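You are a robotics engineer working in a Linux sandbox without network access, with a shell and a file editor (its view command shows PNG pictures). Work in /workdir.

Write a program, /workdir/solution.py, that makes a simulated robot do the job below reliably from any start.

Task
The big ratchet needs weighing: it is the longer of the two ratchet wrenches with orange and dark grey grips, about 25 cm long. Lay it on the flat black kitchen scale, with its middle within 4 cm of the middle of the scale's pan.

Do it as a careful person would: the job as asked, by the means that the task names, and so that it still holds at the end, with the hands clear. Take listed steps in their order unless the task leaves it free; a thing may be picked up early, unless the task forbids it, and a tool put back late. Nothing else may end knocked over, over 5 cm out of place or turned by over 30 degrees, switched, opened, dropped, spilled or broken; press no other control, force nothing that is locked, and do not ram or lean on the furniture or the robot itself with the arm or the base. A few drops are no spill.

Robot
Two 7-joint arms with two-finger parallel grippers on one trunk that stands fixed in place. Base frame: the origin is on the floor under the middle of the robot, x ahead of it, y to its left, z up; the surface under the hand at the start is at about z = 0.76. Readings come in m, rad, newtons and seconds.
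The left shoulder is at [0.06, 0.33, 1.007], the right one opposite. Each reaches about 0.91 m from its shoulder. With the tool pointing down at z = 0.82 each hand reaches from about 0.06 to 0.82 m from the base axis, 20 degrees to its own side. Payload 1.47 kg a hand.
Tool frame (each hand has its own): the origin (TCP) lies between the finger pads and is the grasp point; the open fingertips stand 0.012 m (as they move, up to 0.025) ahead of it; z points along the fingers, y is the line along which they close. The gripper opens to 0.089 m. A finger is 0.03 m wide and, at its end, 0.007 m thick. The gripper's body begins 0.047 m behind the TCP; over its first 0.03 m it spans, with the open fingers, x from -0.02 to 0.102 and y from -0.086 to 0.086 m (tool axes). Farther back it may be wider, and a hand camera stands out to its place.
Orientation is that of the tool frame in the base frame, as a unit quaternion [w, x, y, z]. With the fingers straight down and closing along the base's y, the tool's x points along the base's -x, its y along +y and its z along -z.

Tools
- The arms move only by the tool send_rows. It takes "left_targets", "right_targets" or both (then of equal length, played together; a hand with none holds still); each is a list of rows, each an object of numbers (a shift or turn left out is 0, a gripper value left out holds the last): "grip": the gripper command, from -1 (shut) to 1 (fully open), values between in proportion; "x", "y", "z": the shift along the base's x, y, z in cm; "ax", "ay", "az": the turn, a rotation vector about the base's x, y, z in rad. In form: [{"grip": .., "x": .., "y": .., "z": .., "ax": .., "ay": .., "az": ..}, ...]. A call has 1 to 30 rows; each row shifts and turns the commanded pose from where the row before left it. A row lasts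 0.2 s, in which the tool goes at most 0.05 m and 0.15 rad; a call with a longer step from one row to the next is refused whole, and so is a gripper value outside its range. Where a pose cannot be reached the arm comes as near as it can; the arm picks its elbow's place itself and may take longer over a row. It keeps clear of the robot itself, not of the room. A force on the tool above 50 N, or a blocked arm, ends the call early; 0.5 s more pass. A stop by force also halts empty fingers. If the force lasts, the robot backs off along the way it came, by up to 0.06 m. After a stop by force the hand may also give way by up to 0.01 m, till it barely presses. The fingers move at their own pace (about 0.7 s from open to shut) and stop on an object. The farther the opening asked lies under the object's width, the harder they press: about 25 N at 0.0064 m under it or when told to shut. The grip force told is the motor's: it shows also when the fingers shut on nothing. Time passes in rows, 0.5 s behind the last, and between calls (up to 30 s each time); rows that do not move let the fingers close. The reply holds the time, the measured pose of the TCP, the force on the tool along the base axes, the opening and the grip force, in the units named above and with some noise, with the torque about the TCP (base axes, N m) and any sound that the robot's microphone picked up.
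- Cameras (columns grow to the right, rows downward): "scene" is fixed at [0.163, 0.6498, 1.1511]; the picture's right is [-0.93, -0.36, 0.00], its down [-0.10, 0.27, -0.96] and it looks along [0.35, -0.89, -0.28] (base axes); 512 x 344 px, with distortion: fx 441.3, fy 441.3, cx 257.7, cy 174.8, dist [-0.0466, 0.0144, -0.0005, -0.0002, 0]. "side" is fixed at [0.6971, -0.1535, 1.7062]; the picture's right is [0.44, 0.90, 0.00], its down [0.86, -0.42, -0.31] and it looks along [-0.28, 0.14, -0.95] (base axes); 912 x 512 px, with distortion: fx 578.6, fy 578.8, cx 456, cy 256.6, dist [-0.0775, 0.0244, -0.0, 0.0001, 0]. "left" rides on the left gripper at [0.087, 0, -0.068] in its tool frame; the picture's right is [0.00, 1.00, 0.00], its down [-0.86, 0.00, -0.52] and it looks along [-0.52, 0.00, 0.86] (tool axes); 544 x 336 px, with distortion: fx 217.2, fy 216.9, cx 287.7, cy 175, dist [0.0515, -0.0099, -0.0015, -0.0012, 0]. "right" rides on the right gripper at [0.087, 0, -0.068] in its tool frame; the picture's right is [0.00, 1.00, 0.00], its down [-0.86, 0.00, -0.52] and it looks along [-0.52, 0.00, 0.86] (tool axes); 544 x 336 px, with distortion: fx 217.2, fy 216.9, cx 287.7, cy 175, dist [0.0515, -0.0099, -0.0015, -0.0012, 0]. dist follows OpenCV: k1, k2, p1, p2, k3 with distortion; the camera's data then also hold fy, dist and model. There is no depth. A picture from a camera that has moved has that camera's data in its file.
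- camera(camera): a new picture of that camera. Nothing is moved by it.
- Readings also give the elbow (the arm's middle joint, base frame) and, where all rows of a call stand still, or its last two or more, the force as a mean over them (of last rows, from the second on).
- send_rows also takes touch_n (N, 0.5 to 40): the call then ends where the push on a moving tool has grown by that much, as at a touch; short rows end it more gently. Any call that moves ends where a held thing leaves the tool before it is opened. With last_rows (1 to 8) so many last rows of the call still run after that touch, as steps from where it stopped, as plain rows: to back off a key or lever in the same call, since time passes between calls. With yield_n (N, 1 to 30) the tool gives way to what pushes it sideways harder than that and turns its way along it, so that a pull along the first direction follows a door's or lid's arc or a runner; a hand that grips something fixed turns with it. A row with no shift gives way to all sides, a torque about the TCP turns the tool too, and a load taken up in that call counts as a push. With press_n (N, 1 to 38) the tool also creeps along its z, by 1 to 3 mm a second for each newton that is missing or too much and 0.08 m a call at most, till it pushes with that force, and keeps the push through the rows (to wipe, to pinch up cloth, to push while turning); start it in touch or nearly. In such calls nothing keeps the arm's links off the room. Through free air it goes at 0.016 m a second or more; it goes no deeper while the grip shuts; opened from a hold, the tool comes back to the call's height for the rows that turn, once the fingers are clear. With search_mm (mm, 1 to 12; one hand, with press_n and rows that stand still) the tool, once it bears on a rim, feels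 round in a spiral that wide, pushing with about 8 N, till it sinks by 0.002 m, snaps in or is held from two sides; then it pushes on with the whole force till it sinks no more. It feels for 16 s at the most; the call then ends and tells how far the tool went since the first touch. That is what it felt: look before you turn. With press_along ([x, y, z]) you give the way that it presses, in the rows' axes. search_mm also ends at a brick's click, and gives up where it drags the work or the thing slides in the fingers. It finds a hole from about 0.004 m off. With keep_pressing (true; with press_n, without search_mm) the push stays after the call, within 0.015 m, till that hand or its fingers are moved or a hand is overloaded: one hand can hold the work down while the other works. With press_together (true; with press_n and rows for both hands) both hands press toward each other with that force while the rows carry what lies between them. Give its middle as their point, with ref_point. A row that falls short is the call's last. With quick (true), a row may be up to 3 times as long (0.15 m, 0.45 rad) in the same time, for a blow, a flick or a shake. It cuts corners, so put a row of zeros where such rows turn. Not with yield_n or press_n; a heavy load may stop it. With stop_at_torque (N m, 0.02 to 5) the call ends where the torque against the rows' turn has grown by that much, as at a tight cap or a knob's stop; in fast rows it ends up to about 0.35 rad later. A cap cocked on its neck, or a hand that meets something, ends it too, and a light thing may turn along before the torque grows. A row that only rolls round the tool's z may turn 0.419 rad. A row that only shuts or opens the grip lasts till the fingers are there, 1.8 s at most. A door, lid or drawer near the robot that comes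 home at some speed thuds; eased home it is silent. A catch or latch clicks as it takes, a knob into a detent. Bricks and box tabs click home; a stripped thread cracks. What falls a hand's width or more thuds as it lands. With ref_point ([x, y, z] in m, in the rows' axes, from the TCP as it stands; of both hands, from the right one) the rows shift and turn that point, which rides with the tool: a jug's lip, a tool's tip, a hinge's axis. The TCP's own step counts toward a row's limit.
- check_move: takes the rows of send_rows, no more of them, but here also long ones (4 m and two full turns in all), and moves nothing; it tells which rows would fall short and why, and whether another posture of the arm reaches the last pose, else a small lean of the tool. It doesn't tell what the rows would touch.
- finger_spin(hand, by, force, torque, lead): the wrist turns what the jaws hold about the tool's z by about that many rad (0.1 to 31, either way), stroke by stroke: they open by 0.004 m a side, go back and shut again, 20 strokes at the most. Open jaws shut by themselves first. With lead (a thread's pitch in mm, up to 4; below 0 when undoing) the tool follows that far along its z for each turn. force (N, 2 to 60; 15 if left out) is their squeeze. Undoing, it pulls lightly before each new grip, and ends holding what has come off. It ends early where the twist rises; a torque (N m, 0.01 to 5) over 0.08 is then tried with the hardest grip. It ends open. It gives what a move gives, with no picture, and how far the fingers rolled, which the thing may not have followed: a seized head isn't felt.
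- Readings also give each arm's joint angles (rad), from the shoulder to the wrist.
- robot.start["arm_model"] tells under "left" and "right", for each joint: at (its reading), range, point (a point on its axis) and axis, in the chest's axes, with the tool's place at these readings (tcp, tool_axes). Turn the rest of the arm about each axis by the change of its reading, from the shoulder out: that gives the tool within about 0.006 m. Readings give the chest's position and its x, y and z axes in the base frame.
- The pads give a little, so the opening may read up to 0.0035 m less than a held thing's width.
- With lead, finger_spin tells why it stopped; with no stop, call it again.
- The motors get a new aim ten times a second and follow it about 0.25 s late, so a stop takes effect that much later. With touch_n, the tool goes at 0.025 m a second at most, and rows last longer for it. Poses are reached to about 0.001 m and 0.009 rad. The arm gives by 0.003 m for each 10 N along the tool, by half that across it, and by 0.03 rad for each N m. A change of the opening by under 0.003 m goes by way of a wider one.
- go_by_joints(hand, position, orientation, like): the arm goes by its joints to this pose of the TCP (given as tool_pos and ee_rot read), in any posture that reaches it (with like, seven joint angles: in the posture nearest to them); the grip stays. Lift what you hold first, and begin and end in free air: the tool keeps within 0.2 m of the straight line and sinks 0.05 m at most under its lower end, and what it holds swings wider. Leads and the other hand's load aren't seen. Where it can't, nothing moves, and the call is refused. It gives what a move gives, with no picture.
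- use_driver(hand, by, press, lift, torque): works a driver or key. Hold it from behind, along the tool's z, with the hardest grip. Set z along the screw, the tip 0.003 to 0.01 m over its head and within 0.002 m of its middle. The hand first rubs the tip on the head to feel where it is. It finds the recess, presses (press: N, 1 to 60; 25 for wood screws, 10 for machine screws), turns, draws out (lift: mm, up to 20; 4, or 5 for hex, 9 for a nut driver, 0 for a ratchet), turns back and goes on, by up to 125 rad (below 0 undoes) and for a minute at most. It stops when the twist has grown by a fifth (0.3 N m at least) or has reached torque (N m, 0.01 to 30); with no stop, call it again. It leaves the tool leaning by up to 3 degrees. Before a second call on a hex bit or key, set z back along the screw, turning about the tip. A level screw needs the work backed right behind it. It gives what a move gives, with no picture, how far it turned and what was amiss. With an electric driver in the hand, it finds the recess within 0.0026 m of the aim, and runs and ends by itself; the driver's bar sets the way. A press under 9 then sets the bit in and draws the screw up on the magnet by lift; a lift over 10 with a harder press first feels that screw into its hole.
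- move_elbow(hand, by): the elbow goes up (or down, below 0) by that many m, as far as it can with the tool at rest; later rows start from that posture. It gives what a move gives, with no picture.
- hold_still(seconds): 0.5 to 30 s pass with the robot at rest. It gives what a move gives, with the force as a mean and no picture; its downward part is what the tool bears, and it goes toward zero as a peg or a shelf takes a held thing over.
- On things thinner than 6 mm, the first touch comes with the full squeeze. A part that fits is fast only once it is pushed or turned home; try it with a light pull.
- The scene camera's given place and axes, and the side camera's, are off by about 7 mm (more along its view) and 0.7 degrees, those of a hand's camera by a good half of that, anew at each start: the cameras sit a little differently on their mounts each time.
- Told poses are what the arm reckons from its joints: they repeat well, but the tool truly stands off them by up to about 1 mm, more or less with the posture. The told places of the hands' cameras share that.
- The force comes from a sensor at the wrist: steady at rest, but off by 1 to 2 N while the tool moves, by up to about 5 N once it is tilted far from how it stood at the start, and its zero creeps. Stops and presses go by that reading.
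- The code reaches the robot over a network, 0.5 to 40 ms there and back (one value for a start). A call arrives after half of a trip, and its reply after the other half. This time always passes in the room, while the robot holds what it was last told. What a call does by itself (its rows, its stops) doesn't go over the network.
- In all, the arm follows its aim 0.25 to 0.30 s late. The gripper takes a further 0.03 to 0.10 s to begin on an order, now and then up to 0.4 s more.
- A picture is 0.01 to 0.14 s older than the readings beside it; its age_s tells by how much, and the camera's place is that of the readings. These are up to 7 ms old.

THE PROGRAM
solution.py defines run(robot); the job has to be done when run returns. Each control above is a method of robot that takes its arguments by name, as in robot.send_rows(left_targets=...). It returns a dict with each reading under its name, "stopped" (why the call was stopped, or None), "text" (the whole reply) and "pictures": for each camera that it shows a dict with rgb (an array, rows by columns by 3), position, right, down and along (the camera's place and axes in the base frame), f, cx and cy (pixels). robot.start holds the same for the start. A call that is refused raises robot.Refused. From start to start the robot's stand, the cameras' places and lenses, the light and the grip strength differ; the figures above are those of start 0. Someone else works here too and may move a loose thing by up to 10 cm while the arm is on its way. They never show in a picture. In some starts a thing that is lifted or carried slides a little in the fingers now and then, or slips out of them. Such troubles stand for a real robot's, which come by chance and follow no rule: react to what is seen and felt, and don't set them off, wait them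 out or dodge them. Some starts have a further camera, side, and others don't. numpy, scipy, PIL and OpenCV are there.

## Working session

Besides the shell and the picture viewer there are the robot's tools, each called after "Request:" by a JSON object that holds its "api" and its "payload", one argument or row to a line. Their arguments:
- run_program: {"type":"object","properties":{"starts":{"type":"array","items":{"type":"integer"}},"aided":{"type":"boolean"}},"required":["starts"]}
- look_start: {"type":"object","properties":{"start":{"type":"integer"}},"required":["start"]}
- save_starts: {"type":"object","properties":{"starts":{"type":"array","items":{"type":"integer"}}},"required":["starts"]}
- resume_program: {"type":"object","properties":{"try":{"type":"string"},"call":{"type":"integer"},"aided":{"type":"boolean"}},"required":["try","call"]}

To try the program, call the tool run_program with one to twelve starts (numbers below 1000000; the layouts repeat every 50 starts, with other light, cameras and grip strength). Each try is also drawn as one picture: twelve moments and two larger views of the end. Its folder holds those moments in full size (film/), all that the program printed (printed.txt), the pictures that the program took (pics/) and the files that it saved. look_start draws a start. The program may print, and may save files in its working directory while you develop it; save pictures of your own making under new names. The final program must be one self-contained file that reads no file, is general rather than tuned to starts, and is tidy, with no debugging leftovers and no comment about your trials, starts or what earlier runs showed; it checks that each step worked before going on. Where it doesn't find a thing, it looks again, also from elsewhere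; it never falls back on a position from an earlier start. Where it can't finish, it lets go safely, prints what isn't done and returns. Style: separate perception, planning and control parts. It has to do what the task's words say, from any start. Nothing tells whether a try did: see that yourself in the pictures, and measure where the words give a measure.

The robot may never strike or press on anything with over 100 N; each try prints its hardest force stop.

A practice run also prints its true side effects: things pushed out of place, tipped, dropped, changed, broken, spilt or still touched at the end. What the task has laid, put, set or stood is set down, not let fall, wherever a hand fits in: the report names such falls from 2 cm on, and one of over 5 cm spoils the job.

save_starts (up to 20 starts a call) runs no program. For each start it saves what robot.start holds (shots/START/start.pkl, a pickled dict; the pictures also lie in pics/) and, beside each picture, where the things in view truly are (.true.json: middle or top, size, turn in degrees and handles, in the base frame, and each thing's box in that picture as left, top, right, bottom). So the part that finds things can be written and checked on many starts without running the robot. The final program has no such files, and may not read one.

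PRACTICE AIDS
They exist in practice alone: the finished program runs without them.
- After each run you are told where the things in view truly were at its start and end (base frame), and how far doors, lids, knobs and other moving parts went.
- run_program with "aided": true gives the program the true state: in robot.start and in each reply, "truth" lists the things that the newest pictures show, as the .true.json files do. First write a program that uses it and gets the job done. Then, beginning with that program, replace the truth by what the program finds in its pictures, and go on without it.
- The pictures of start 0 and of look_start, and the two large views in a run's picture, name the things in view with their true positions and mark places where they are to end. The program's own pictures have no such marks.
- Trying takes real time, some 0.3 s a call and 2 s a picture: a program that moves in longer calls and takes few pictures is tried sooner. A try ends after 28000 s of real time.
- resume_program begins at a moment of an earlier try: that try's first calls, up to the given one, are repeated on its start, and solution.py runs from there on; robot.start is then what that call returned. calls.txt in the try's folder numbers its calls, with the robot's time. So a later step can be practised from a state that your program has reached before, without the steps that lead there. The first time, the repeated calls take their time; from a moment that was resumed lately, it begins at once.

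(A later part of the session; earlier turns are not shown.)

Request:
{"api": "run_program", "payload": {
  "starts": [4100,5301,86606,97710,333318,444419,612324,853533]
}}

```text
start 4100: the program ran to its end; ended at 80 s after 53 calls; force stops 0; side effects: none; picture: runs/023_start4100/film.png
truly, at the start (base frame, m): big ratchet middle [0.663, 0.056, 0.778], turned 177.0 degrees; kitchen scale pan top [0.388, -0.16, 0.778], turned -90.0 degrees; spinner handle middle [0.585, 0.156, 0.772], turned 100.0 degrees; kitchen scale middle [0.37, -0.16, 0.769], turned -90.0 degrees; worn sealing ring middle [0.592, 0.222, 0.769], turned -90.0 degrees; reducer cover middle [0.596, 0.221, 0.766], turned -90.0 degrees; long spline bit middle [0.568, -0.022, 0.774], turned -102.0 degrees; small ratchet middle [0.649, 0.104, 0.771], turned -164.0 degrees; kitchen scale tare button middle [0.284, -0.215, 0.779], slid to -0.0 (shut 0.0, open 0.002); long spline bit middle [0.583, -0.025, 0.774], turned -102.0 degrees; long hex bit middle [0.598, -0.027, 0.774], turned -102.0 degrees; small socket middle [0.667, 0.169, 0.766], turned 100.0 degrees; long hex bit middle [0.614, -0.031, 0.774], turned -102.0 degrees; bit case catch middle [0.606, -0.205, 0.785], turned to -0.0 degrees (shut 0.0, open 25.0); reducer body middle [0.597, 0.312, 0.783], turned -90.0 degrees; long star bit middle [0.651, -0.039, 0.774], turned -102.0 degrees
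truly, at the end (base frame, m): big ratchet middle [0.373, -0.149, 0.796], turned 139.0 degrees; kitchen scale pan top [0.388, -0.16, 0.778], turned -90.0 degrees; large socket middle [0.434, -0.24, 0.793], turned 139.0 degrees; big ratchet drive middle [0.442, -0.23, 0.796], turned to 0.0 degrees (shut 0.0, open 360.0); big ratchet release button middle [0.46, -0.21, 0.801], slid to -0.0 (shut 0.0, open 0.003); big ratchet reverse lever middle [0.443, -0.192, 0.8], turned to 25.0 degrees (shut -25.0, open 25.0); loose bolt middle [0.537, -0.537, 0.768], turned 68.0 degrees; spinner handle middle [0.585, 0.156, 0.772], turned 100.0 degrees; loose bolt middle [0.53, -0.563, 0.768], turned -21.0 degrees; kitchen scale tare button middle [0.284, -0.215, 0.779], slid to -0.0 (shut 0.0, open 0.002); loose bolt middle [0.586, -0.538, 0.768], turned -86.0 degrees; loose bolt middle [0.562, -0.573, 0.768], turned 13.0 degrees; bolt tray middle [0.56, -0.58, 0.77], turned -88.0 degrees; worn sealing ring middle [0.592, 0.222, 0.769], turned -90.0 degrees; loose bolt middle [0.556, -0.601, 0.768], turned 111.0 degrees; reducer cover middle [0.596, 0.221, 0.766], turned -90.0 degrees
truly, parts that move: kitchen scale tare button slides from 0 (shut) to 2 (open) mm: -0 at the start, -0 to -0 on the way, -0 at the end; bit case catch turns from 0 (shut) to 25 (open) degrees: -0 at the start, -0 to -0 on the way, -0 at the end; bit case lid turns from 0 (shut) to 180 (open) degrees: 180 at the start, 180 to 180 on the way, 180 at the end; big ratchet reverse lever turns from -25 (shut) to 25 (open) degrees: 25 at the start, 25 to 25 on the way, 25 at the end; small ratchet reverse lever turns from -25 (shut) to 25 (open) degrees: 25 at the start, 25 to 25 on the way, 25 at the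 end; small ratchet release button slides from 0 (shut) to 3 (open) mm: -0 at the start, -0 to -0 on the way, -0 at the end; small ratchet drive turns from 0 (shut) to 360 (open) degrees: 0 at the start, 0 to 0 on the way, 0 at the end; big ratchet release button slides from 0 (shut) to 3 (open) mm: -0 at the start, -0 to -0 on the way, -0 at the end
Done: the big ratchet lies on the scale, 1.6 cm from the middle of the pan.

start 5301: the program ran to its end; ended at 78 s after 53 calls; force stops 0; side effects: none; picture: runs/023_start5301/film.png
truly, at the start (base frame, m): big ratchet middle [0.663, 0.156, 0.778], turned 177.0 degrees; kitchen scale pan top [0.388, -0.06, 0.778], turned -90.0 degrees; kitchen scale middle [0.37, -0.06, 0.769], turned -90.0 degrees; kitchen scale tare button middle [0.284, -0.115, 0.779], slid to -0.0 (shut 0.0, open 0.002); bit case catch middle [0.606, -0.105, 0.785], turned to -0.0 degrees (shut 0.0, open 25.0); bit case lid middle [0.632, -0.048, 0.772], turned to 180.0 degrees (shut 0.0, open 180.0); spinner handle middle [0.585, 0.256, 0.772], turned 100.0 degrees; long spline bit middle [0.568, 0.078, 0.774], turned -102.0 degrees; long spline bit middle [0.583, 0.075, 0.774], turned -102.0 degrees; long hex bit middle [0.598, 0.073, 0.774], turned -102.0 degrees; long hex bit middle [0.614, 0.069, 0.774], turned -102.0 degrees; cover bolt middle [0.75, -0.236, 0.818], turned -90.0 degrees; long star bit middle [0.651, 0.061, 0.774], turned -102.0 degrees; short hex bit middle [0.681, 0.031, 0.774], turned -102.0 degrees; worn sealing ring middle [0.592, 0.322, 0.769], turned -90.0 degrees; small ratchet middle [0.649, 0.204, 0.771], turned -164.0 degrees
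truly, at the end (base frame, m): big ratchet middle [0.372, -0.047, 0.796], turned 140.0 degrees; kitchen scale pan top [0.388, -0.06, 0.778], turned -90.0 degrees; large socket middle [0.435, -0.137, 0.793], turned 140.0 degrees; big ratchet drive middle [0.443, -0.127, 0.796], turned to 0.0 degrees (shut 0.0, open 360.0); big ratchet release button middle [0.46, -0.106, 0.801], slid to -0.0 (shut 0.0, open 0.003); loose bolt middle [0.537, -0.437, 0.768], turned 68.0 degrees; big ratchet reverse lever middle [0.442, -0.089, 0.8], turned to 25.0 degrees (shut -25.0, open 25.0); spinner handle middle [0.585, 0.256, 0.772], turned 100.0 degrees; loose bolt middle [0.53, -0.463, 0.768], turned -21.0 degrees; kitchen scale tare button middle [0.284, -0.115, 0.779], slid to -0.0 (shut 0.0, open 0.002); loose bolt middle [0.586, -0.438, 0.768], turned -86.0 degrees; loose bolt middle [0.562, -0.473, 0.768], turned 13.0 degrees; bolt tray middle [0.56, -0.48, 0.77], turned -88.0 degrees; kitchen scale middle [0.37, -0.06, 0.769], turned -90.0 degrees; long spline bit middle [0.568, 0.078, 0.774], turned -102.0 degrees; loose bolt middle [0.556, -0.501, 0.768], turned 111.0 degrees
truly, parts that move: kitchen scale tare button slides from 0 (shut) to 2 (open) mm: -0 at the start, -0 to -0 on the way, -0 at the end; bit case catch turns from 0 (shut) to 25 (open) degrees: -0 at the start, -0 to -0 on the way, -0 at the end; bit case lid turns from 0 (shut) to 180 (open) degrees: 180 at the start, 180 to 180 on the way, 180 at the end; big ratchet reverse lever turns from -25 (shut) to 25 (open) degrees: 25 at the start, 25 to 25 on the way, 25 at the end; small ratchet reverse lever turns from -25 (shut) to 25 (open) degrees: 25 at the start, 25 to 25 on the way, 25 at the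 end; small ratchet drive turns from 0 (shut) to 360 (open) degrees: 0 at the start, 0 to 0 on the way, 0 at the end; big ratchet release button slides from 0 (shut) to 3 (open) mm: -0 at the start, -0 to -0 on the way, -0 at the end; big ratchet drive turns from 0 (shut) to 360 (open) degrees: 0 at the start, 0 to 0 on the way, 0 at the end
Done: the big ratchet lies on the scale, 1.9 cm from the middle of the pan.

start 86606: the program ran to its end; ended at 76 s after 49 calls; force stops 0; side effects: none; picture: runs/023_start86606/film.png
truly, at the start (base frame, m): big ratchet middle [0.663, 0.056, 0.778], turned 177.0 degrees; kitchen scale pan top [0.388, -0.16, 0.778], turned -90.0 degrees; kitchen scale middle [0.37, -0.16, 0.769], turned -90.0 degrees; spinner handle middle [0.585, 0.156, 0.772], turned 100.0 degrees; kitchen scale tare button middle [0.284, -0.215, 0.779], slid to -0.0 (shut 0.0, open 0.002); worn sealing ring middle [0.592, 0.222, 0.769], turned -90.0 degrees; reducer cover middle [0.596, 0.221, 0.766], turned -90.0 degrees; bit case catch middle [0.606, -0.205, 0.785], turned to -0.0 degrees (shut 0.0, open 25.0); reducer body middle [0.597, 0.312, 0.783], turned -90.0 degrees; small ratchet middle [0.649, 0.104, 0.771], turned -164.0 degrees; long spline bit middle [0.568, -0.022, 0.774], turned -102.0 degrees; small socket middle [0.667, 0.169, 0.766], turned 100.0 degrees; long spline bit middle [0.583, -0.025, 0.774], turned -102.0 degrees; sheet of squared paper middle [0.652, 0.266, 0.76], its own corners [[0.549, 0.431, 0.76], [0.549, 0.101, 0.76], [0.755, 0.101, 0.76], [0.755, 0.431, 0.76]], 100% lying open; long hex bit middle [0.598, -0.027, 0.774], turned -102.0 degrees; bit case lid middle [0.632, -0.148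, 0.772], turned to 180.0 degrees (shut 0.0, open 180.0)
truly, at the end (base frame, m): big ratchet middle [0.373, -0.146, 0.796], turned 141.0 degrees; kitchen scale pan top [0.388, -0.16, 0.778], turned -90.0 degrees; large socket middle [0.438, -0.235, 0.793], turned 141.0 degrees; big ratchet drive middle [0.445, -0.225, 0.796], turned to 2.7 degrees (shut 0.0, open 360.0); big ratchet release button middle [0.462, -0.203, 0.801], slid to -0.0 (shut 0.0, open 0.003); loose bolt middle [0.537, -0.537, 0.768], turned 68.0 degrees; big ratchet reverse lever middle [0.444, -0.187, 0.8], turned to 25.0 degrees (shut -25.0, open 25.0); spinner handle middle [0.585, 0.156, 0.772], turned 100.0 degrees; loose bolt middle [0.53, -0.563, 0.768], turned -21.0 degrees; kitchen scale tare button middle [0.284, -0.215, 0.779], slid to -0.0 (shut 0.0, open 0.002); loose bolt middle [0.586, -0.538, 0.768], turned -86.0 degrees; loose bolt middle [0.562, -0.573, 0.768], turned 13.0 degrees; bolt tray middle [0.56, -0.58, 0.77], turned -88.0 degrees; worn sealing ring middle [0.592, 0.222, 0.769], turned -90.0 degrees; loose bolt middle [0.556, -0.601, 0.768], turned 111.0 degrees; reducer cover middle [0.596, 0.221, 0.766], turned -90.0 degrees
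truly, parts that move: kitchen scale tare button slides from 0 (shut) to 2 (open) mm: -0 at the start, -0 to -0 on the way, -0 at the end; bit case catch turns from 0 (shut) to 25 (open) degrees: -0 at the start, -0 to -0 on the way, -0 at the end; bit case lid turns from 0 (shut) to 180 (open) degrees: 180 at the start, 180 to 180 on the way, 180 at the end; big ratchet reverse lever turns from -25 (shut) to 25 (open) degrees: 25 at the start, 25 to 25 on the way, 25 at the end; big ratchet release button slides from 0 (shut) to 3 (open) mm: -0 at the start, -0 to -0 on the way, -0 at the end; small ratchet reverse lever turns from -25 (shut) to 25 (open) degrees: 25 at the start, 25 to 25 on the way, 25 at the end; small ratchet release button slides from 0 (shut) to 3 (open) mm: -0 at the start, -0 to -0 on the way, -0 at the end; small ratchet drive turns from 0 (shut) to 360 (open) degrees: 0 at the start, 0 to 0 on the way, 0 at the end
Done: the big ratchet lies on the scale, 1.9 cm from the middle of the pan.

start 97710: the program ran to its end; ended at 72 s after 48 calls; force stops 0; side effects: none; picture: runs/023_start97710/film.png
truly, at the start (base frame, m): big ratchet middle [0.663, 0.156, 0.778], turned 177.0 degrees; kitchen scale pan top [0.388, -0.06, 0.778], turned -90.0 degrees; kitchen scale middle [0.37, -0.06, 0.769], turned -90.0 degrees; kitchen scale tare button middle [0.284, -0.115, 0.779], slid to -0.0 (shut 0.0, open 0.002); spinner handle middle [0.585, 0.256, 0.772], turned 100.0 degrees; long spline bit middle [0.568, 0.079, 0.774], turned -102.0 degrees; long spline bit middle [0.583, 0.075, 0.774], turned -102.0 degrees; long hex bit middle [0.598, 0.073, 0.774], turned -102.0 degrees; long hex bit middle [0.614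, 0.069, 0.774], turned -102.0 degrees; small ratchet middle [0.649, 0.204, 0.771], turned -164.0 degrees; bit case catch middle [0.606, -0.105, 0.785], turned to -0.0 degrees (shut 0.0, open 25.0); worn sealing ring middle [0.592, 0.322, 0.769], turned -90.0 degrees; reducer cover middle [0.596, 0.321, 0.766], turned -90.0 degrees; long star bit middle [0.651, 0.061, 0.774], turned -102.0 degrees; small socket middle [0.667, 0.269, 0.766], turned 100.0 degrees; bit case middle [0.656, 0.066, 0.77], turned -102.0 degrees
truly, at the end (base frame, m): big ratchet middle [0.374, -0.05, 0.796], turned 140.0 degrees; kitchen scale pan top [0.388, -0.06, 0.778], turned -90.0 degrees; large socket middle [0.437, -0.139, 0.793], turned 140.0 degrees; big ratchet drive middle [0.446, -0.129, 0.796], turned to 0.0 degrees (shut 0.0, open 360.0); big ratchet release button middle [0.463, -0.108, 0.801], slid to -0.0 (shut 0.0, open 0.003); big ratchet reverse lever middle [0.445, -0.091, 0.8], turned to 25.0 degrees (shut -25.0, open 25.0); loose bolt middle [0.537, -0.437, 0.768], turned 68.0 degrees; loose bolt middle [0.531, -0.462, 0.768], turned -21.0 degrees; spinner handle middle [0.585, 0.256, 0.772], turned 100.0 degrees; kitchen scale tare button middle [0.284, -0.115, 0.779], slid to -0.0 (shut 0.0, open 0.002); loose bolt middle [0.586, -0.438, 0.768], turned -86.0 degrees; loose bolt middle [0.562, -0.473, 0.768], turned 13.0 degrees; bolt tray middle [0.56, -0.48, 0.77], turned -88.0 degrees; kitchen scale middle [0.37, -0.06, 0.769], turned -90.0 degrees; long spline bit middle [0.568, 0.079, 0.774], turned -102.0 degrees; loose bolt middle [0.556, -0.501, 0.768], turned 111.0 degrees
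truly, parts that move: kitchen scale tare button slides from 0 (shut) to 2 (open) mm: -0 at the start, -0 to -0 on the way, -0 at the end; bit case catch turns from 0 (shut) to 25 (open) degrees: -0 at the start, -0 to -0 on the way, -0 at the end; bit case lid turns from 0 (shut) to 180 (open) degrees: 180 at the start, 180 to 180 on the way, 180 at the end; big ratchet reverse lever turns from -25 (shut) to 25 (open) degrees: 25 at the start, 25 to 25 on the way, 25 at the end; big ratchet release button slides from 0 (shut) to 3 (open) mm: -0 at the start, -0 to -0 on the way, -0 at the end; small ratchet reverse lever turns from -25 (shut) to 25 (open) degrees: 25 at the start, 25 to 25 on the way, 25 at the end; small ratchet release button slides from 0 (shut) to 3 (open) mm: -0 at the start, -0 to -0 on the way, -0 at the end; small ratchet drive turns from 0 (shut) to 360 (open) degrees: 0 at the start, 0 to 0 on the way, 0 at the end
Done: the big ratchet lies on the scale, 1.4 cm from the middle of the pan.

start 333318: the program ran to its end; ended at 79 s after 52 calls; force stops 0; side effects: none; picture: runs/023_start333318/film.png
truly, at the start (base frame, m): big ratchet middle [0.663, 0.056, 0.778], turned 177.0 degrees; kitchen scale pan top [0.388, -0.16, 0.778], turned -90.0 degrees; kitchen scale middle [0.37, -0.16, 0.769], turned -90.0 degrees; kitchen scale tare button middle [0.284, -0.215, 0.779], slid to -0.0 (shut 0.0, open 0.002); bit case catch middle [0.606, -0.205, 0.785], turned to -0.0 degrees (shut 0.0, open 25.0); spinner handle middle [0.585, 0.156, 0.772], turned 100.0 degrees; bit case lid middle [0.632, -0.148, 0.772], turned to 180.0 degrees (shut 0.0, open 180.0); long spline bit middle [0.568, -0.022, 0.774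], turned -102.0 degrees; long spline bit middle [0.583, -0.025, 0.774], turned -102.0 degrees; long hex bit middle [0.598, -0.027, 0.774], turned -102.0 degrees; long hex bit middle [0.614, -0.031, 0.774], turned -102.0 degrees; worn sealing ring middle [0.592, 0.222, 0.769], turned -90.0 degrees; long star bit middle [0.651, -0.039, 0.774], turned -102.0 degrees; reducer cover middle [0.596, 0.221, 0.766], turned -90.0 degrees; short hex bit middle [0.681, -0.069, 0.774], turned -102.0 degrees; long star bit middle [0.668, -0.042, 0.774], turned -102.0 degrees
truly, at the end (base frame, m): big ratchet middle [0.374, -0.148, 0.796], turned 140.0 degrees; kitchen scale pan top [0.388, -0.16, 0.778], turned -90.0 degrees; large socket middle [0.438, -0.237, 0.793], turned 140.0 degrees; big ratchet drive middle [0.446, -0.227, 0.796], turned to 0.0 degrees (shut 0.0, open 360.0); big ratchet release button middle [0.463, -0.206, 0.801], slid to -0.0 (shut 0.0, open 0.003); big ratchet reverse lever middle [0.445, -0.189, 0.8], turned to 25.0 degrees (shut -25.0, open 25.0); loose bolt middle [0.537, -0.537, 0.768], turned 68.0 degrees; spinner handle middle [0.585, 0.156, 0.772], turned 100.0 degrees; loose bolt middle [0.53, -0.563, 0.768], turned -21.0 degrees; kitchen scale tare button middle [0.284, -0.215, 0.779], slid to -0.0 (shut 0.0, open 0.002); loose bolt middle [0.586, -0.538, 0.768], turned -86.0 degrees; loose bolt middle [0.562, -0.573, 0.768], turned 13.0 degrees; bolt tray middle [0.56, -0.58, 0.77], turned -88.0 degrees; worn sealing ring middle [0.592, 0.222, 0.769], turned -90.0 degrees; loose bolt middle [0.556, -0.601, 0.768], turned 111.0 degrees; reducer cover middle [0.596, 0.221, 0.766], turned -90.0 degrees
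truly, parts that move: kitchen scale tare button slides from 0 (shut) to 2 (open) mm: -0 at the start, -0 to -0 on the way, -0 at the end; bit case catch turns from 0 (shut) to 25 (open) degrees: -0 at the start, -0 to -0 on the way, -0 at the end; bit case lid turns from 0 (shut) to 180 (open) degrees: 180 at the start, 180 to 180 on the way, 180 at the end; big ratchet reverse lever turns from -25 (shut) to 25 (open) degrees: 25 at the start, 25 to 25 on the way, 25 at the end; big ratchet release button slides from 0 (shut) to 3 (open) mm: -0 at the start, -0 to -0 on the way, -0 at the end; small ratchet reverse lever turns from -25 (shut) to 25 (open) degrees: 25 at the start, 25 to 25 on the way, 25 at the end; small ratchet drive turns from 0 (shut) to 360 (open) degrees: 0 at the start, 0 to 0 on the way, 0 at the end; big ratchet drive turns from 0 (shut) to 360 (open) degrees: 0 at the start, 0 to 0 on the way, 0 at the end
Done: the big ratchet lies on the scale, 1.6 cm from the middle of the pan.

start 444419: the program ran to its end; ended at 73 s after 48 calls; force stops 0; side effects: none; picture: runs/023_start444419/film.png
truly, at the start (base frame, m): big ratchet middle [0.663, 0.156, 0.778], turned 177.0 degrees; kitchen scale pan top [0.388, -0.06, 0.778], turned -90.0 degrees; spinner handle middle [0.585, 0.256, 0.772], turned 100.0 degrees; worn sealing ring middle [0.592, 0.322, 0.769], turned -90.0 degrees; reducer cover middle [0.596, 0.321, 0.766], turned -90.0 degrees; kitchen scale tare button middle [0.284, -0.115, 0.779], slid to -0.0 (shut 0.0, open 0.002); kitchen scale middle [0.37, -0.06, 0.769], turned -90.0 degrees; reducer body middle [0.597, 0.412, 0.783], turned -90.0 degrees; small ratchet middle [0.649, 0.204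, 0.771], turned -164.0 degrees; small socket middle [0.667, 0.269, 0.766], turned 100.0 degrees; long spline bit middle [0.568, 0.078, 0.774], turned -102.0 degrees; long spline bit middle [0.583, 0.075, 0.774], turned -102.0 degrees; sheet of squared paper middle [0.652, 0.366, 0.76], its own corners [[0.549, 0.531, 0.76], [0.549, 0.201, 0.76], [0.755, 0.201, 0.76], [0.755, 0.531, 0.76]], 100% lying open; long hex bit middle [0.598, 0.073, 0.774], turned -102.0 degrees; long hex bit middle [0.614, 0.069, 0.774], turned -102.0 degrees; valve housing middle [0.707, 0.365, 0.793], turned -90.0 degrees
truly, at the end (base frame, m): big ratchet middle [0.372, -0.051, 0.796], turned 138.0 degrees; kitchen scale pan top [0.388, -0.06, 0.778], turned -90.0 degrees; large socket middle [0.432, -0.142, 0.793], turned 138.0 degrees; big ratchet drive middle [0.441, -0.133, 0.796], turned to 0.0 degrees (shut 0.0, open 360.0); big ratchet release button middle [0.459, -0.112, 0.801], slid to -0.0 (shut 0.0, open 0.003); big ratchet reverse lever middle [0.441, -0.095, 0.8], turned to 25.0 degrees (shut -25.0, open 25.0); loose bolt middle [0.537, -0.437, 0.768], turned 68.0 degrees; spinner handle middle [0.585, 0.256, 0.772], turned 100.0 degrees; loose bolt middle [0.53, -0.463, 0.768], turned -21.0 degrees; kitchen scale tare button middle [0.284, -0.115, 0.779], slid to -0.0 (shut 0.0, open 0.002); loose bolt middle [0.586, -0.438, 0.768], turned -86.0 degrees; loose bolt middle [0.562, -0.473, 0.768], turned 13.0 degrees; bolt tray middle [0.56, -0.48, 0.77], turned -88.0 degrees; kitchen scale middle [0.37, -0.06, 0.769], turned -90.0 degrees; long spline bit middle [0.568, 0.078, 0.774], turned -102.0 degrees; loose bolt middle [0.556, -0.501, 0.768], turned 111.0 degrees
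truly, parts that move: kitchen scale tare button slides from 0 (shut) to 2 (open) mm: -0 at the start, -0 to -0 on the way, -0 at the end; bit case catch turns from 0 (shut) to 25 (open) degrees: -0 at the start, -0 to -0 on the way, -0 at the end; bit case lid turns from 0 (shut) to 180 (open) degrees: 180 at the start, 180 to 180 on the way, 180 at the end; big ratchet reverse lever turns from -25 (shut) to 25 (open) degrees: 25 at the start, 25 to 25 on the way, 25 at the end; big ratchet release button slides from 0 (shut) to 3 (open) mm: -0 at the start, -0 to -0 on the way, -0 at the end; small ratchet reverse lever turns from -25 (shut) to 25 (open) degrees: 25 at the start, 25 to 25 on the way, 25 at the end; small ratchet release button slides from 0 (shut) to 3 (open) mm: -0 at the start, -0 to -0 on the way, -0 at the end; small ratchet drive turns from 0 (shut) to 360 (open) degrees: 0 at the start, 0 to 0 on the way, 0 at the end
Done: the big ratchet lies on the scale, 1.5 cm from the middle of the pan.

start 612324: the program ran to its end; ended at 77 s after 49 calls; force stops 0; side effects: none; picture: runs/023_start612324/film.png
truly, at the start (base frame, m): big ratchet middle [0.663, 0.056, 0.778], turned 177.0 degrees; kitchen scale pan top [0.388, -0.16, 0.778], turned -90.0 degrees; spinner handle middle [0.585, 0.156, 0.772], turned 100.0 degrees; kitchen scale middle [0.37, -0.16, 0.769], turned -90.0 degrees; long spline bit middle [0.568, -0.022, 0.774], turned -102.0 degrees; kitchen scale tare button middle [0.284, -0.215, 0.779], slid to -0.0 (shut 0.0, open 0.002); long spline bit middle [0.583, -0.025, 0.774], turned -102.0 degrees; worn sealing ring middle [0.592, 0.222, 0.769], turned -90.0 degrees; reducer cover middle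 [0.596, 0.221, 0.766], turned -90.0 degrees; small ratchet middle [0.649, 0.104, 0.771], turned -164.0 degrees; long hex bit middle [0.598, -0.027, 0.774], turned -102.0 degrees; long hex bit middle [0.614, -0.031, 0.774], turned -102.0 degrees; small socket middle [0.667, 0.169, 0.766], turned 100.0 degrees; bit case catch middle [0.606, -0.205, 0.785], turned to -0.0 degrees (shut 0.0, open 25.0); long star bit middle [0.651, -0.039, 0.774], turned -102.0 degrees; reducer body middle [0.597, 0.312, 0.783], turned -90.0 degrees
truly, at the end (base frame, m): big ratchet middle [0.373, -0.145, 0.796], turned 141.0 degrees; kitchen scale pan top [0.388, -0.16, 0.778], turned -90.0 degrees; large socket middle [0.437, -0.234, 0.793], turned 141.0 degrees; big ratchet drive middle [0.445, -0.224, 0.796], turned to 0.0 degrees (shut 0.0, open 360.0); big ratchet release button middle [0.462, -0.203, 0.801], slid to -0.0 (shut 0.0, open 0.003); loose bolt middle [0.537, -0.537, 0.768], turned 68.0 degrees; big ratchet reverse lever middle [0.444, -0.186, 0.8], turned to 25.0 degrees (shut -25.0, open 25.0); spinner handle middle [0.585, 0.156, 0.772], turned 100.0 degrees; loose bolt middle [0.53, -0.563, 0.768], turned -21.0 degrees; kitchen scale tare button middle [0.284, -0.215, 0.779], slid to -0.0 (shut 0.0, open 0.002); loose bolt middle [0.586, -0.538, 0.768], turned -86.0 degrees; loose bolt middle [0.562, -0.573, 0.768], turned 13.0 degrees; bolt tray middle [0.56, -0.58, 0.77], turned -88.0 degrees; worn sealing ring middle [0.592, 0.222, 0.769], turned -90.0 degrees; loose bolt middle [0.556, -0.601, 0.768], turned 111.0 degrees; reducer cover middle [0.596, 0.221, 0.766], turned -90.0 degrees
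truly, parts that move: kitchen scale tare button slides from 0 (shut) to 2 (open) mm: -0 at the start, -0 to -0 on the way, -0 at the end; bit case catch turns from 0 (shut) to 25 (open) degrees: -0 at the start, -0 to -0 on the way, -0 at the end; bit case lid turns from 0 (shut) to 180 (open) degrees: 180 at the start, 180 to 180 on the way, 180 at the end; big ratchet reverse lever turns from -25 (shut) to 25 (open) degrees: 25 at the start, 25 to 25 on the way, 25 at the end; big ratchet release button slides from 0 (shut) to 3 (open) mm: -0 at the start, -0 to -0 on the way, -0 at the end; small ratchet reverse lever turns from -25 (shut) to 25 (open) degrees: 25 at the start, 25 to 25 on the way, 25 at the end; small ratchet release button slides from 0 (shut) to 3 (open) mm: -0 at the start, -0 to -0 on the way, -0 at the end; small ratchet drive turns from 0 (shut) to 360 (open) degrees: 0 at the start, 0 to 0 on the way, 0 at the end
Done: the big ratchet lies on the scale, 1.9 cm from the middle of the pan.

start 853533: the program ran to its end; ended at 78 s after 53 calls; force stops 0; side effects: none; picture: runs/023_start853533/film.png
truly, at the start (base frame, m): big ratchet middle [0.663, 0.156, 0.778], turned 177.0 degrees; kitchen scale pan top [0.388, -0.06, 0.778], turned -90.0 degrees; kitchen scale middle [0.37, -0.06, 0.769], turned -90.0 degrees; kitchen scale tare button middle [0.284, -0.115, 0.779], slid to -0.0 (shut 0.0, open 0.002); bit case catch middle [0.606, -0.105, 0.785], turned to -0.0 degrees (shut 0.0, open 25.0); bit case lid middle [0.632, -0.048, 0.772], turned to 180.0 degrees (shut 0.0, open 180.0); spinner handle middle [0.585, 0.256, 0.772], turned 100.0 degrees; long spline bit middle [0.568, 0.078, 0.774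], turned -102.0 degrees; long spline bit middle [0.583, 0.075, 0.774], turned -102.0 degrees; loose bolt middle [0.537, -0.437, 0.768], turned 68.0 degrees; long hex bit middle [0.598, 0.073, 0.774], turned -102.0 degrees; cover bolt middle [0.75, -0.236, 0.818], turned -90.0 degrees; worn sealing ring middle [0.592, 0.322, 0.769], turned -90.0 degrees; long hex bit middle [0.614, 0.069, 0.774], turned -102.0 degrees; small ratchet middle [0.649, 0.204, 0.771], turned -164.0 degrees; reducer cover middle [0.596, 0.321, 0.766], turned -90.0 degrees
truly, at the end (base frame, m): big ratchet middle [0.373, -0.049, 0.796], turned 139.0 degrees; kitchen scale pan top [0.388, -0.06, 0.778], turned -90.0 degrees; large socket middle [0.434, -0.14, 0.793], turned 139.0 degrees; big ratchet drive middle [0.442, -0.13, 0.796], turned to 0.0 degrees (shut 0.0, open 360.0); big ratchet release button middle [0.46, -0.11, 0.801], slid to -0.0 (shut 0.0, open 0.003); loose bolt middle [0.537, -0.437, 0.768], turned 68.0 degrees; big ratchet reverse lever middle [0.442, -0.092, 0.8], turned to 25.0 degrees (shut -25.0, open 25.0); loose bolt middle [0.53, -0.463, 0.768], turned -21.0 degrees; spinner handle middle [0.585, 0.256, 0.772], turned 100.0 degrees; kitchen scale tare button middle [0.284, -0.115, 0.779], slid to -0.0 (shut 0.0, open 0.002); loose bolt middle [0.586, -0.438, 0.768], turned -86.0 degrees; loose bolt middle [0.562, -0.473, 0.768], turned 13.0 degrees; bolt tray middle [0.56, -0.48, 0.77], turned -88.0 degrees; loose bolt middle [0.556, -0.501, 0.768], turned 111.0 degrees; kitchen scale middle [0.37, -0.06, 0.769], turned -90.0 degrees; long spline bit middle [0.568, 0.078, 0.774], turned -102.0 degrees
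truly, parts that move: kitchen scale tare button slides from 0 (shut) to 2 (open) mm: -0 at the start, -0 to -0 on the way, -0 at the end; bit case catch turns from 0 (shut) to 25 (open) degrees: -0 at the start, -0 to -0 on the way, -0 at the end; bit case lid turns from 0 (shut) to 180 (open) degrees: 180 at the start, 180 to 180 on the way, 180 at the end; pressure screw turns from 0 (shut) to 720 (open) degrees: 0 at the start, 0 to 0 on the way, 0 at the end; big ratchet reverse lever turns from -25 (shut) to 25 (open) degrees: 25 at the start, 25 to 25 on the way, 25 at the end; small ratchet reverse lever turns from -25 (shut) to 25 (open) degrees: 25 at the start, 25 to 25 on the way, 25 at the end; small ratchet drive turns from 0 (shut) to 360 (open) degrees: 0 at the start, 0 to 0 on the way, 0 at the end; big ratchet release button slides from 0 (shut) to 3 (open) mm: -0 at the start, -0 to -0 on the way, -0 at the end
Done: the big ratchet lies on the scale, 1.8 cm from the middle of the pan.
```

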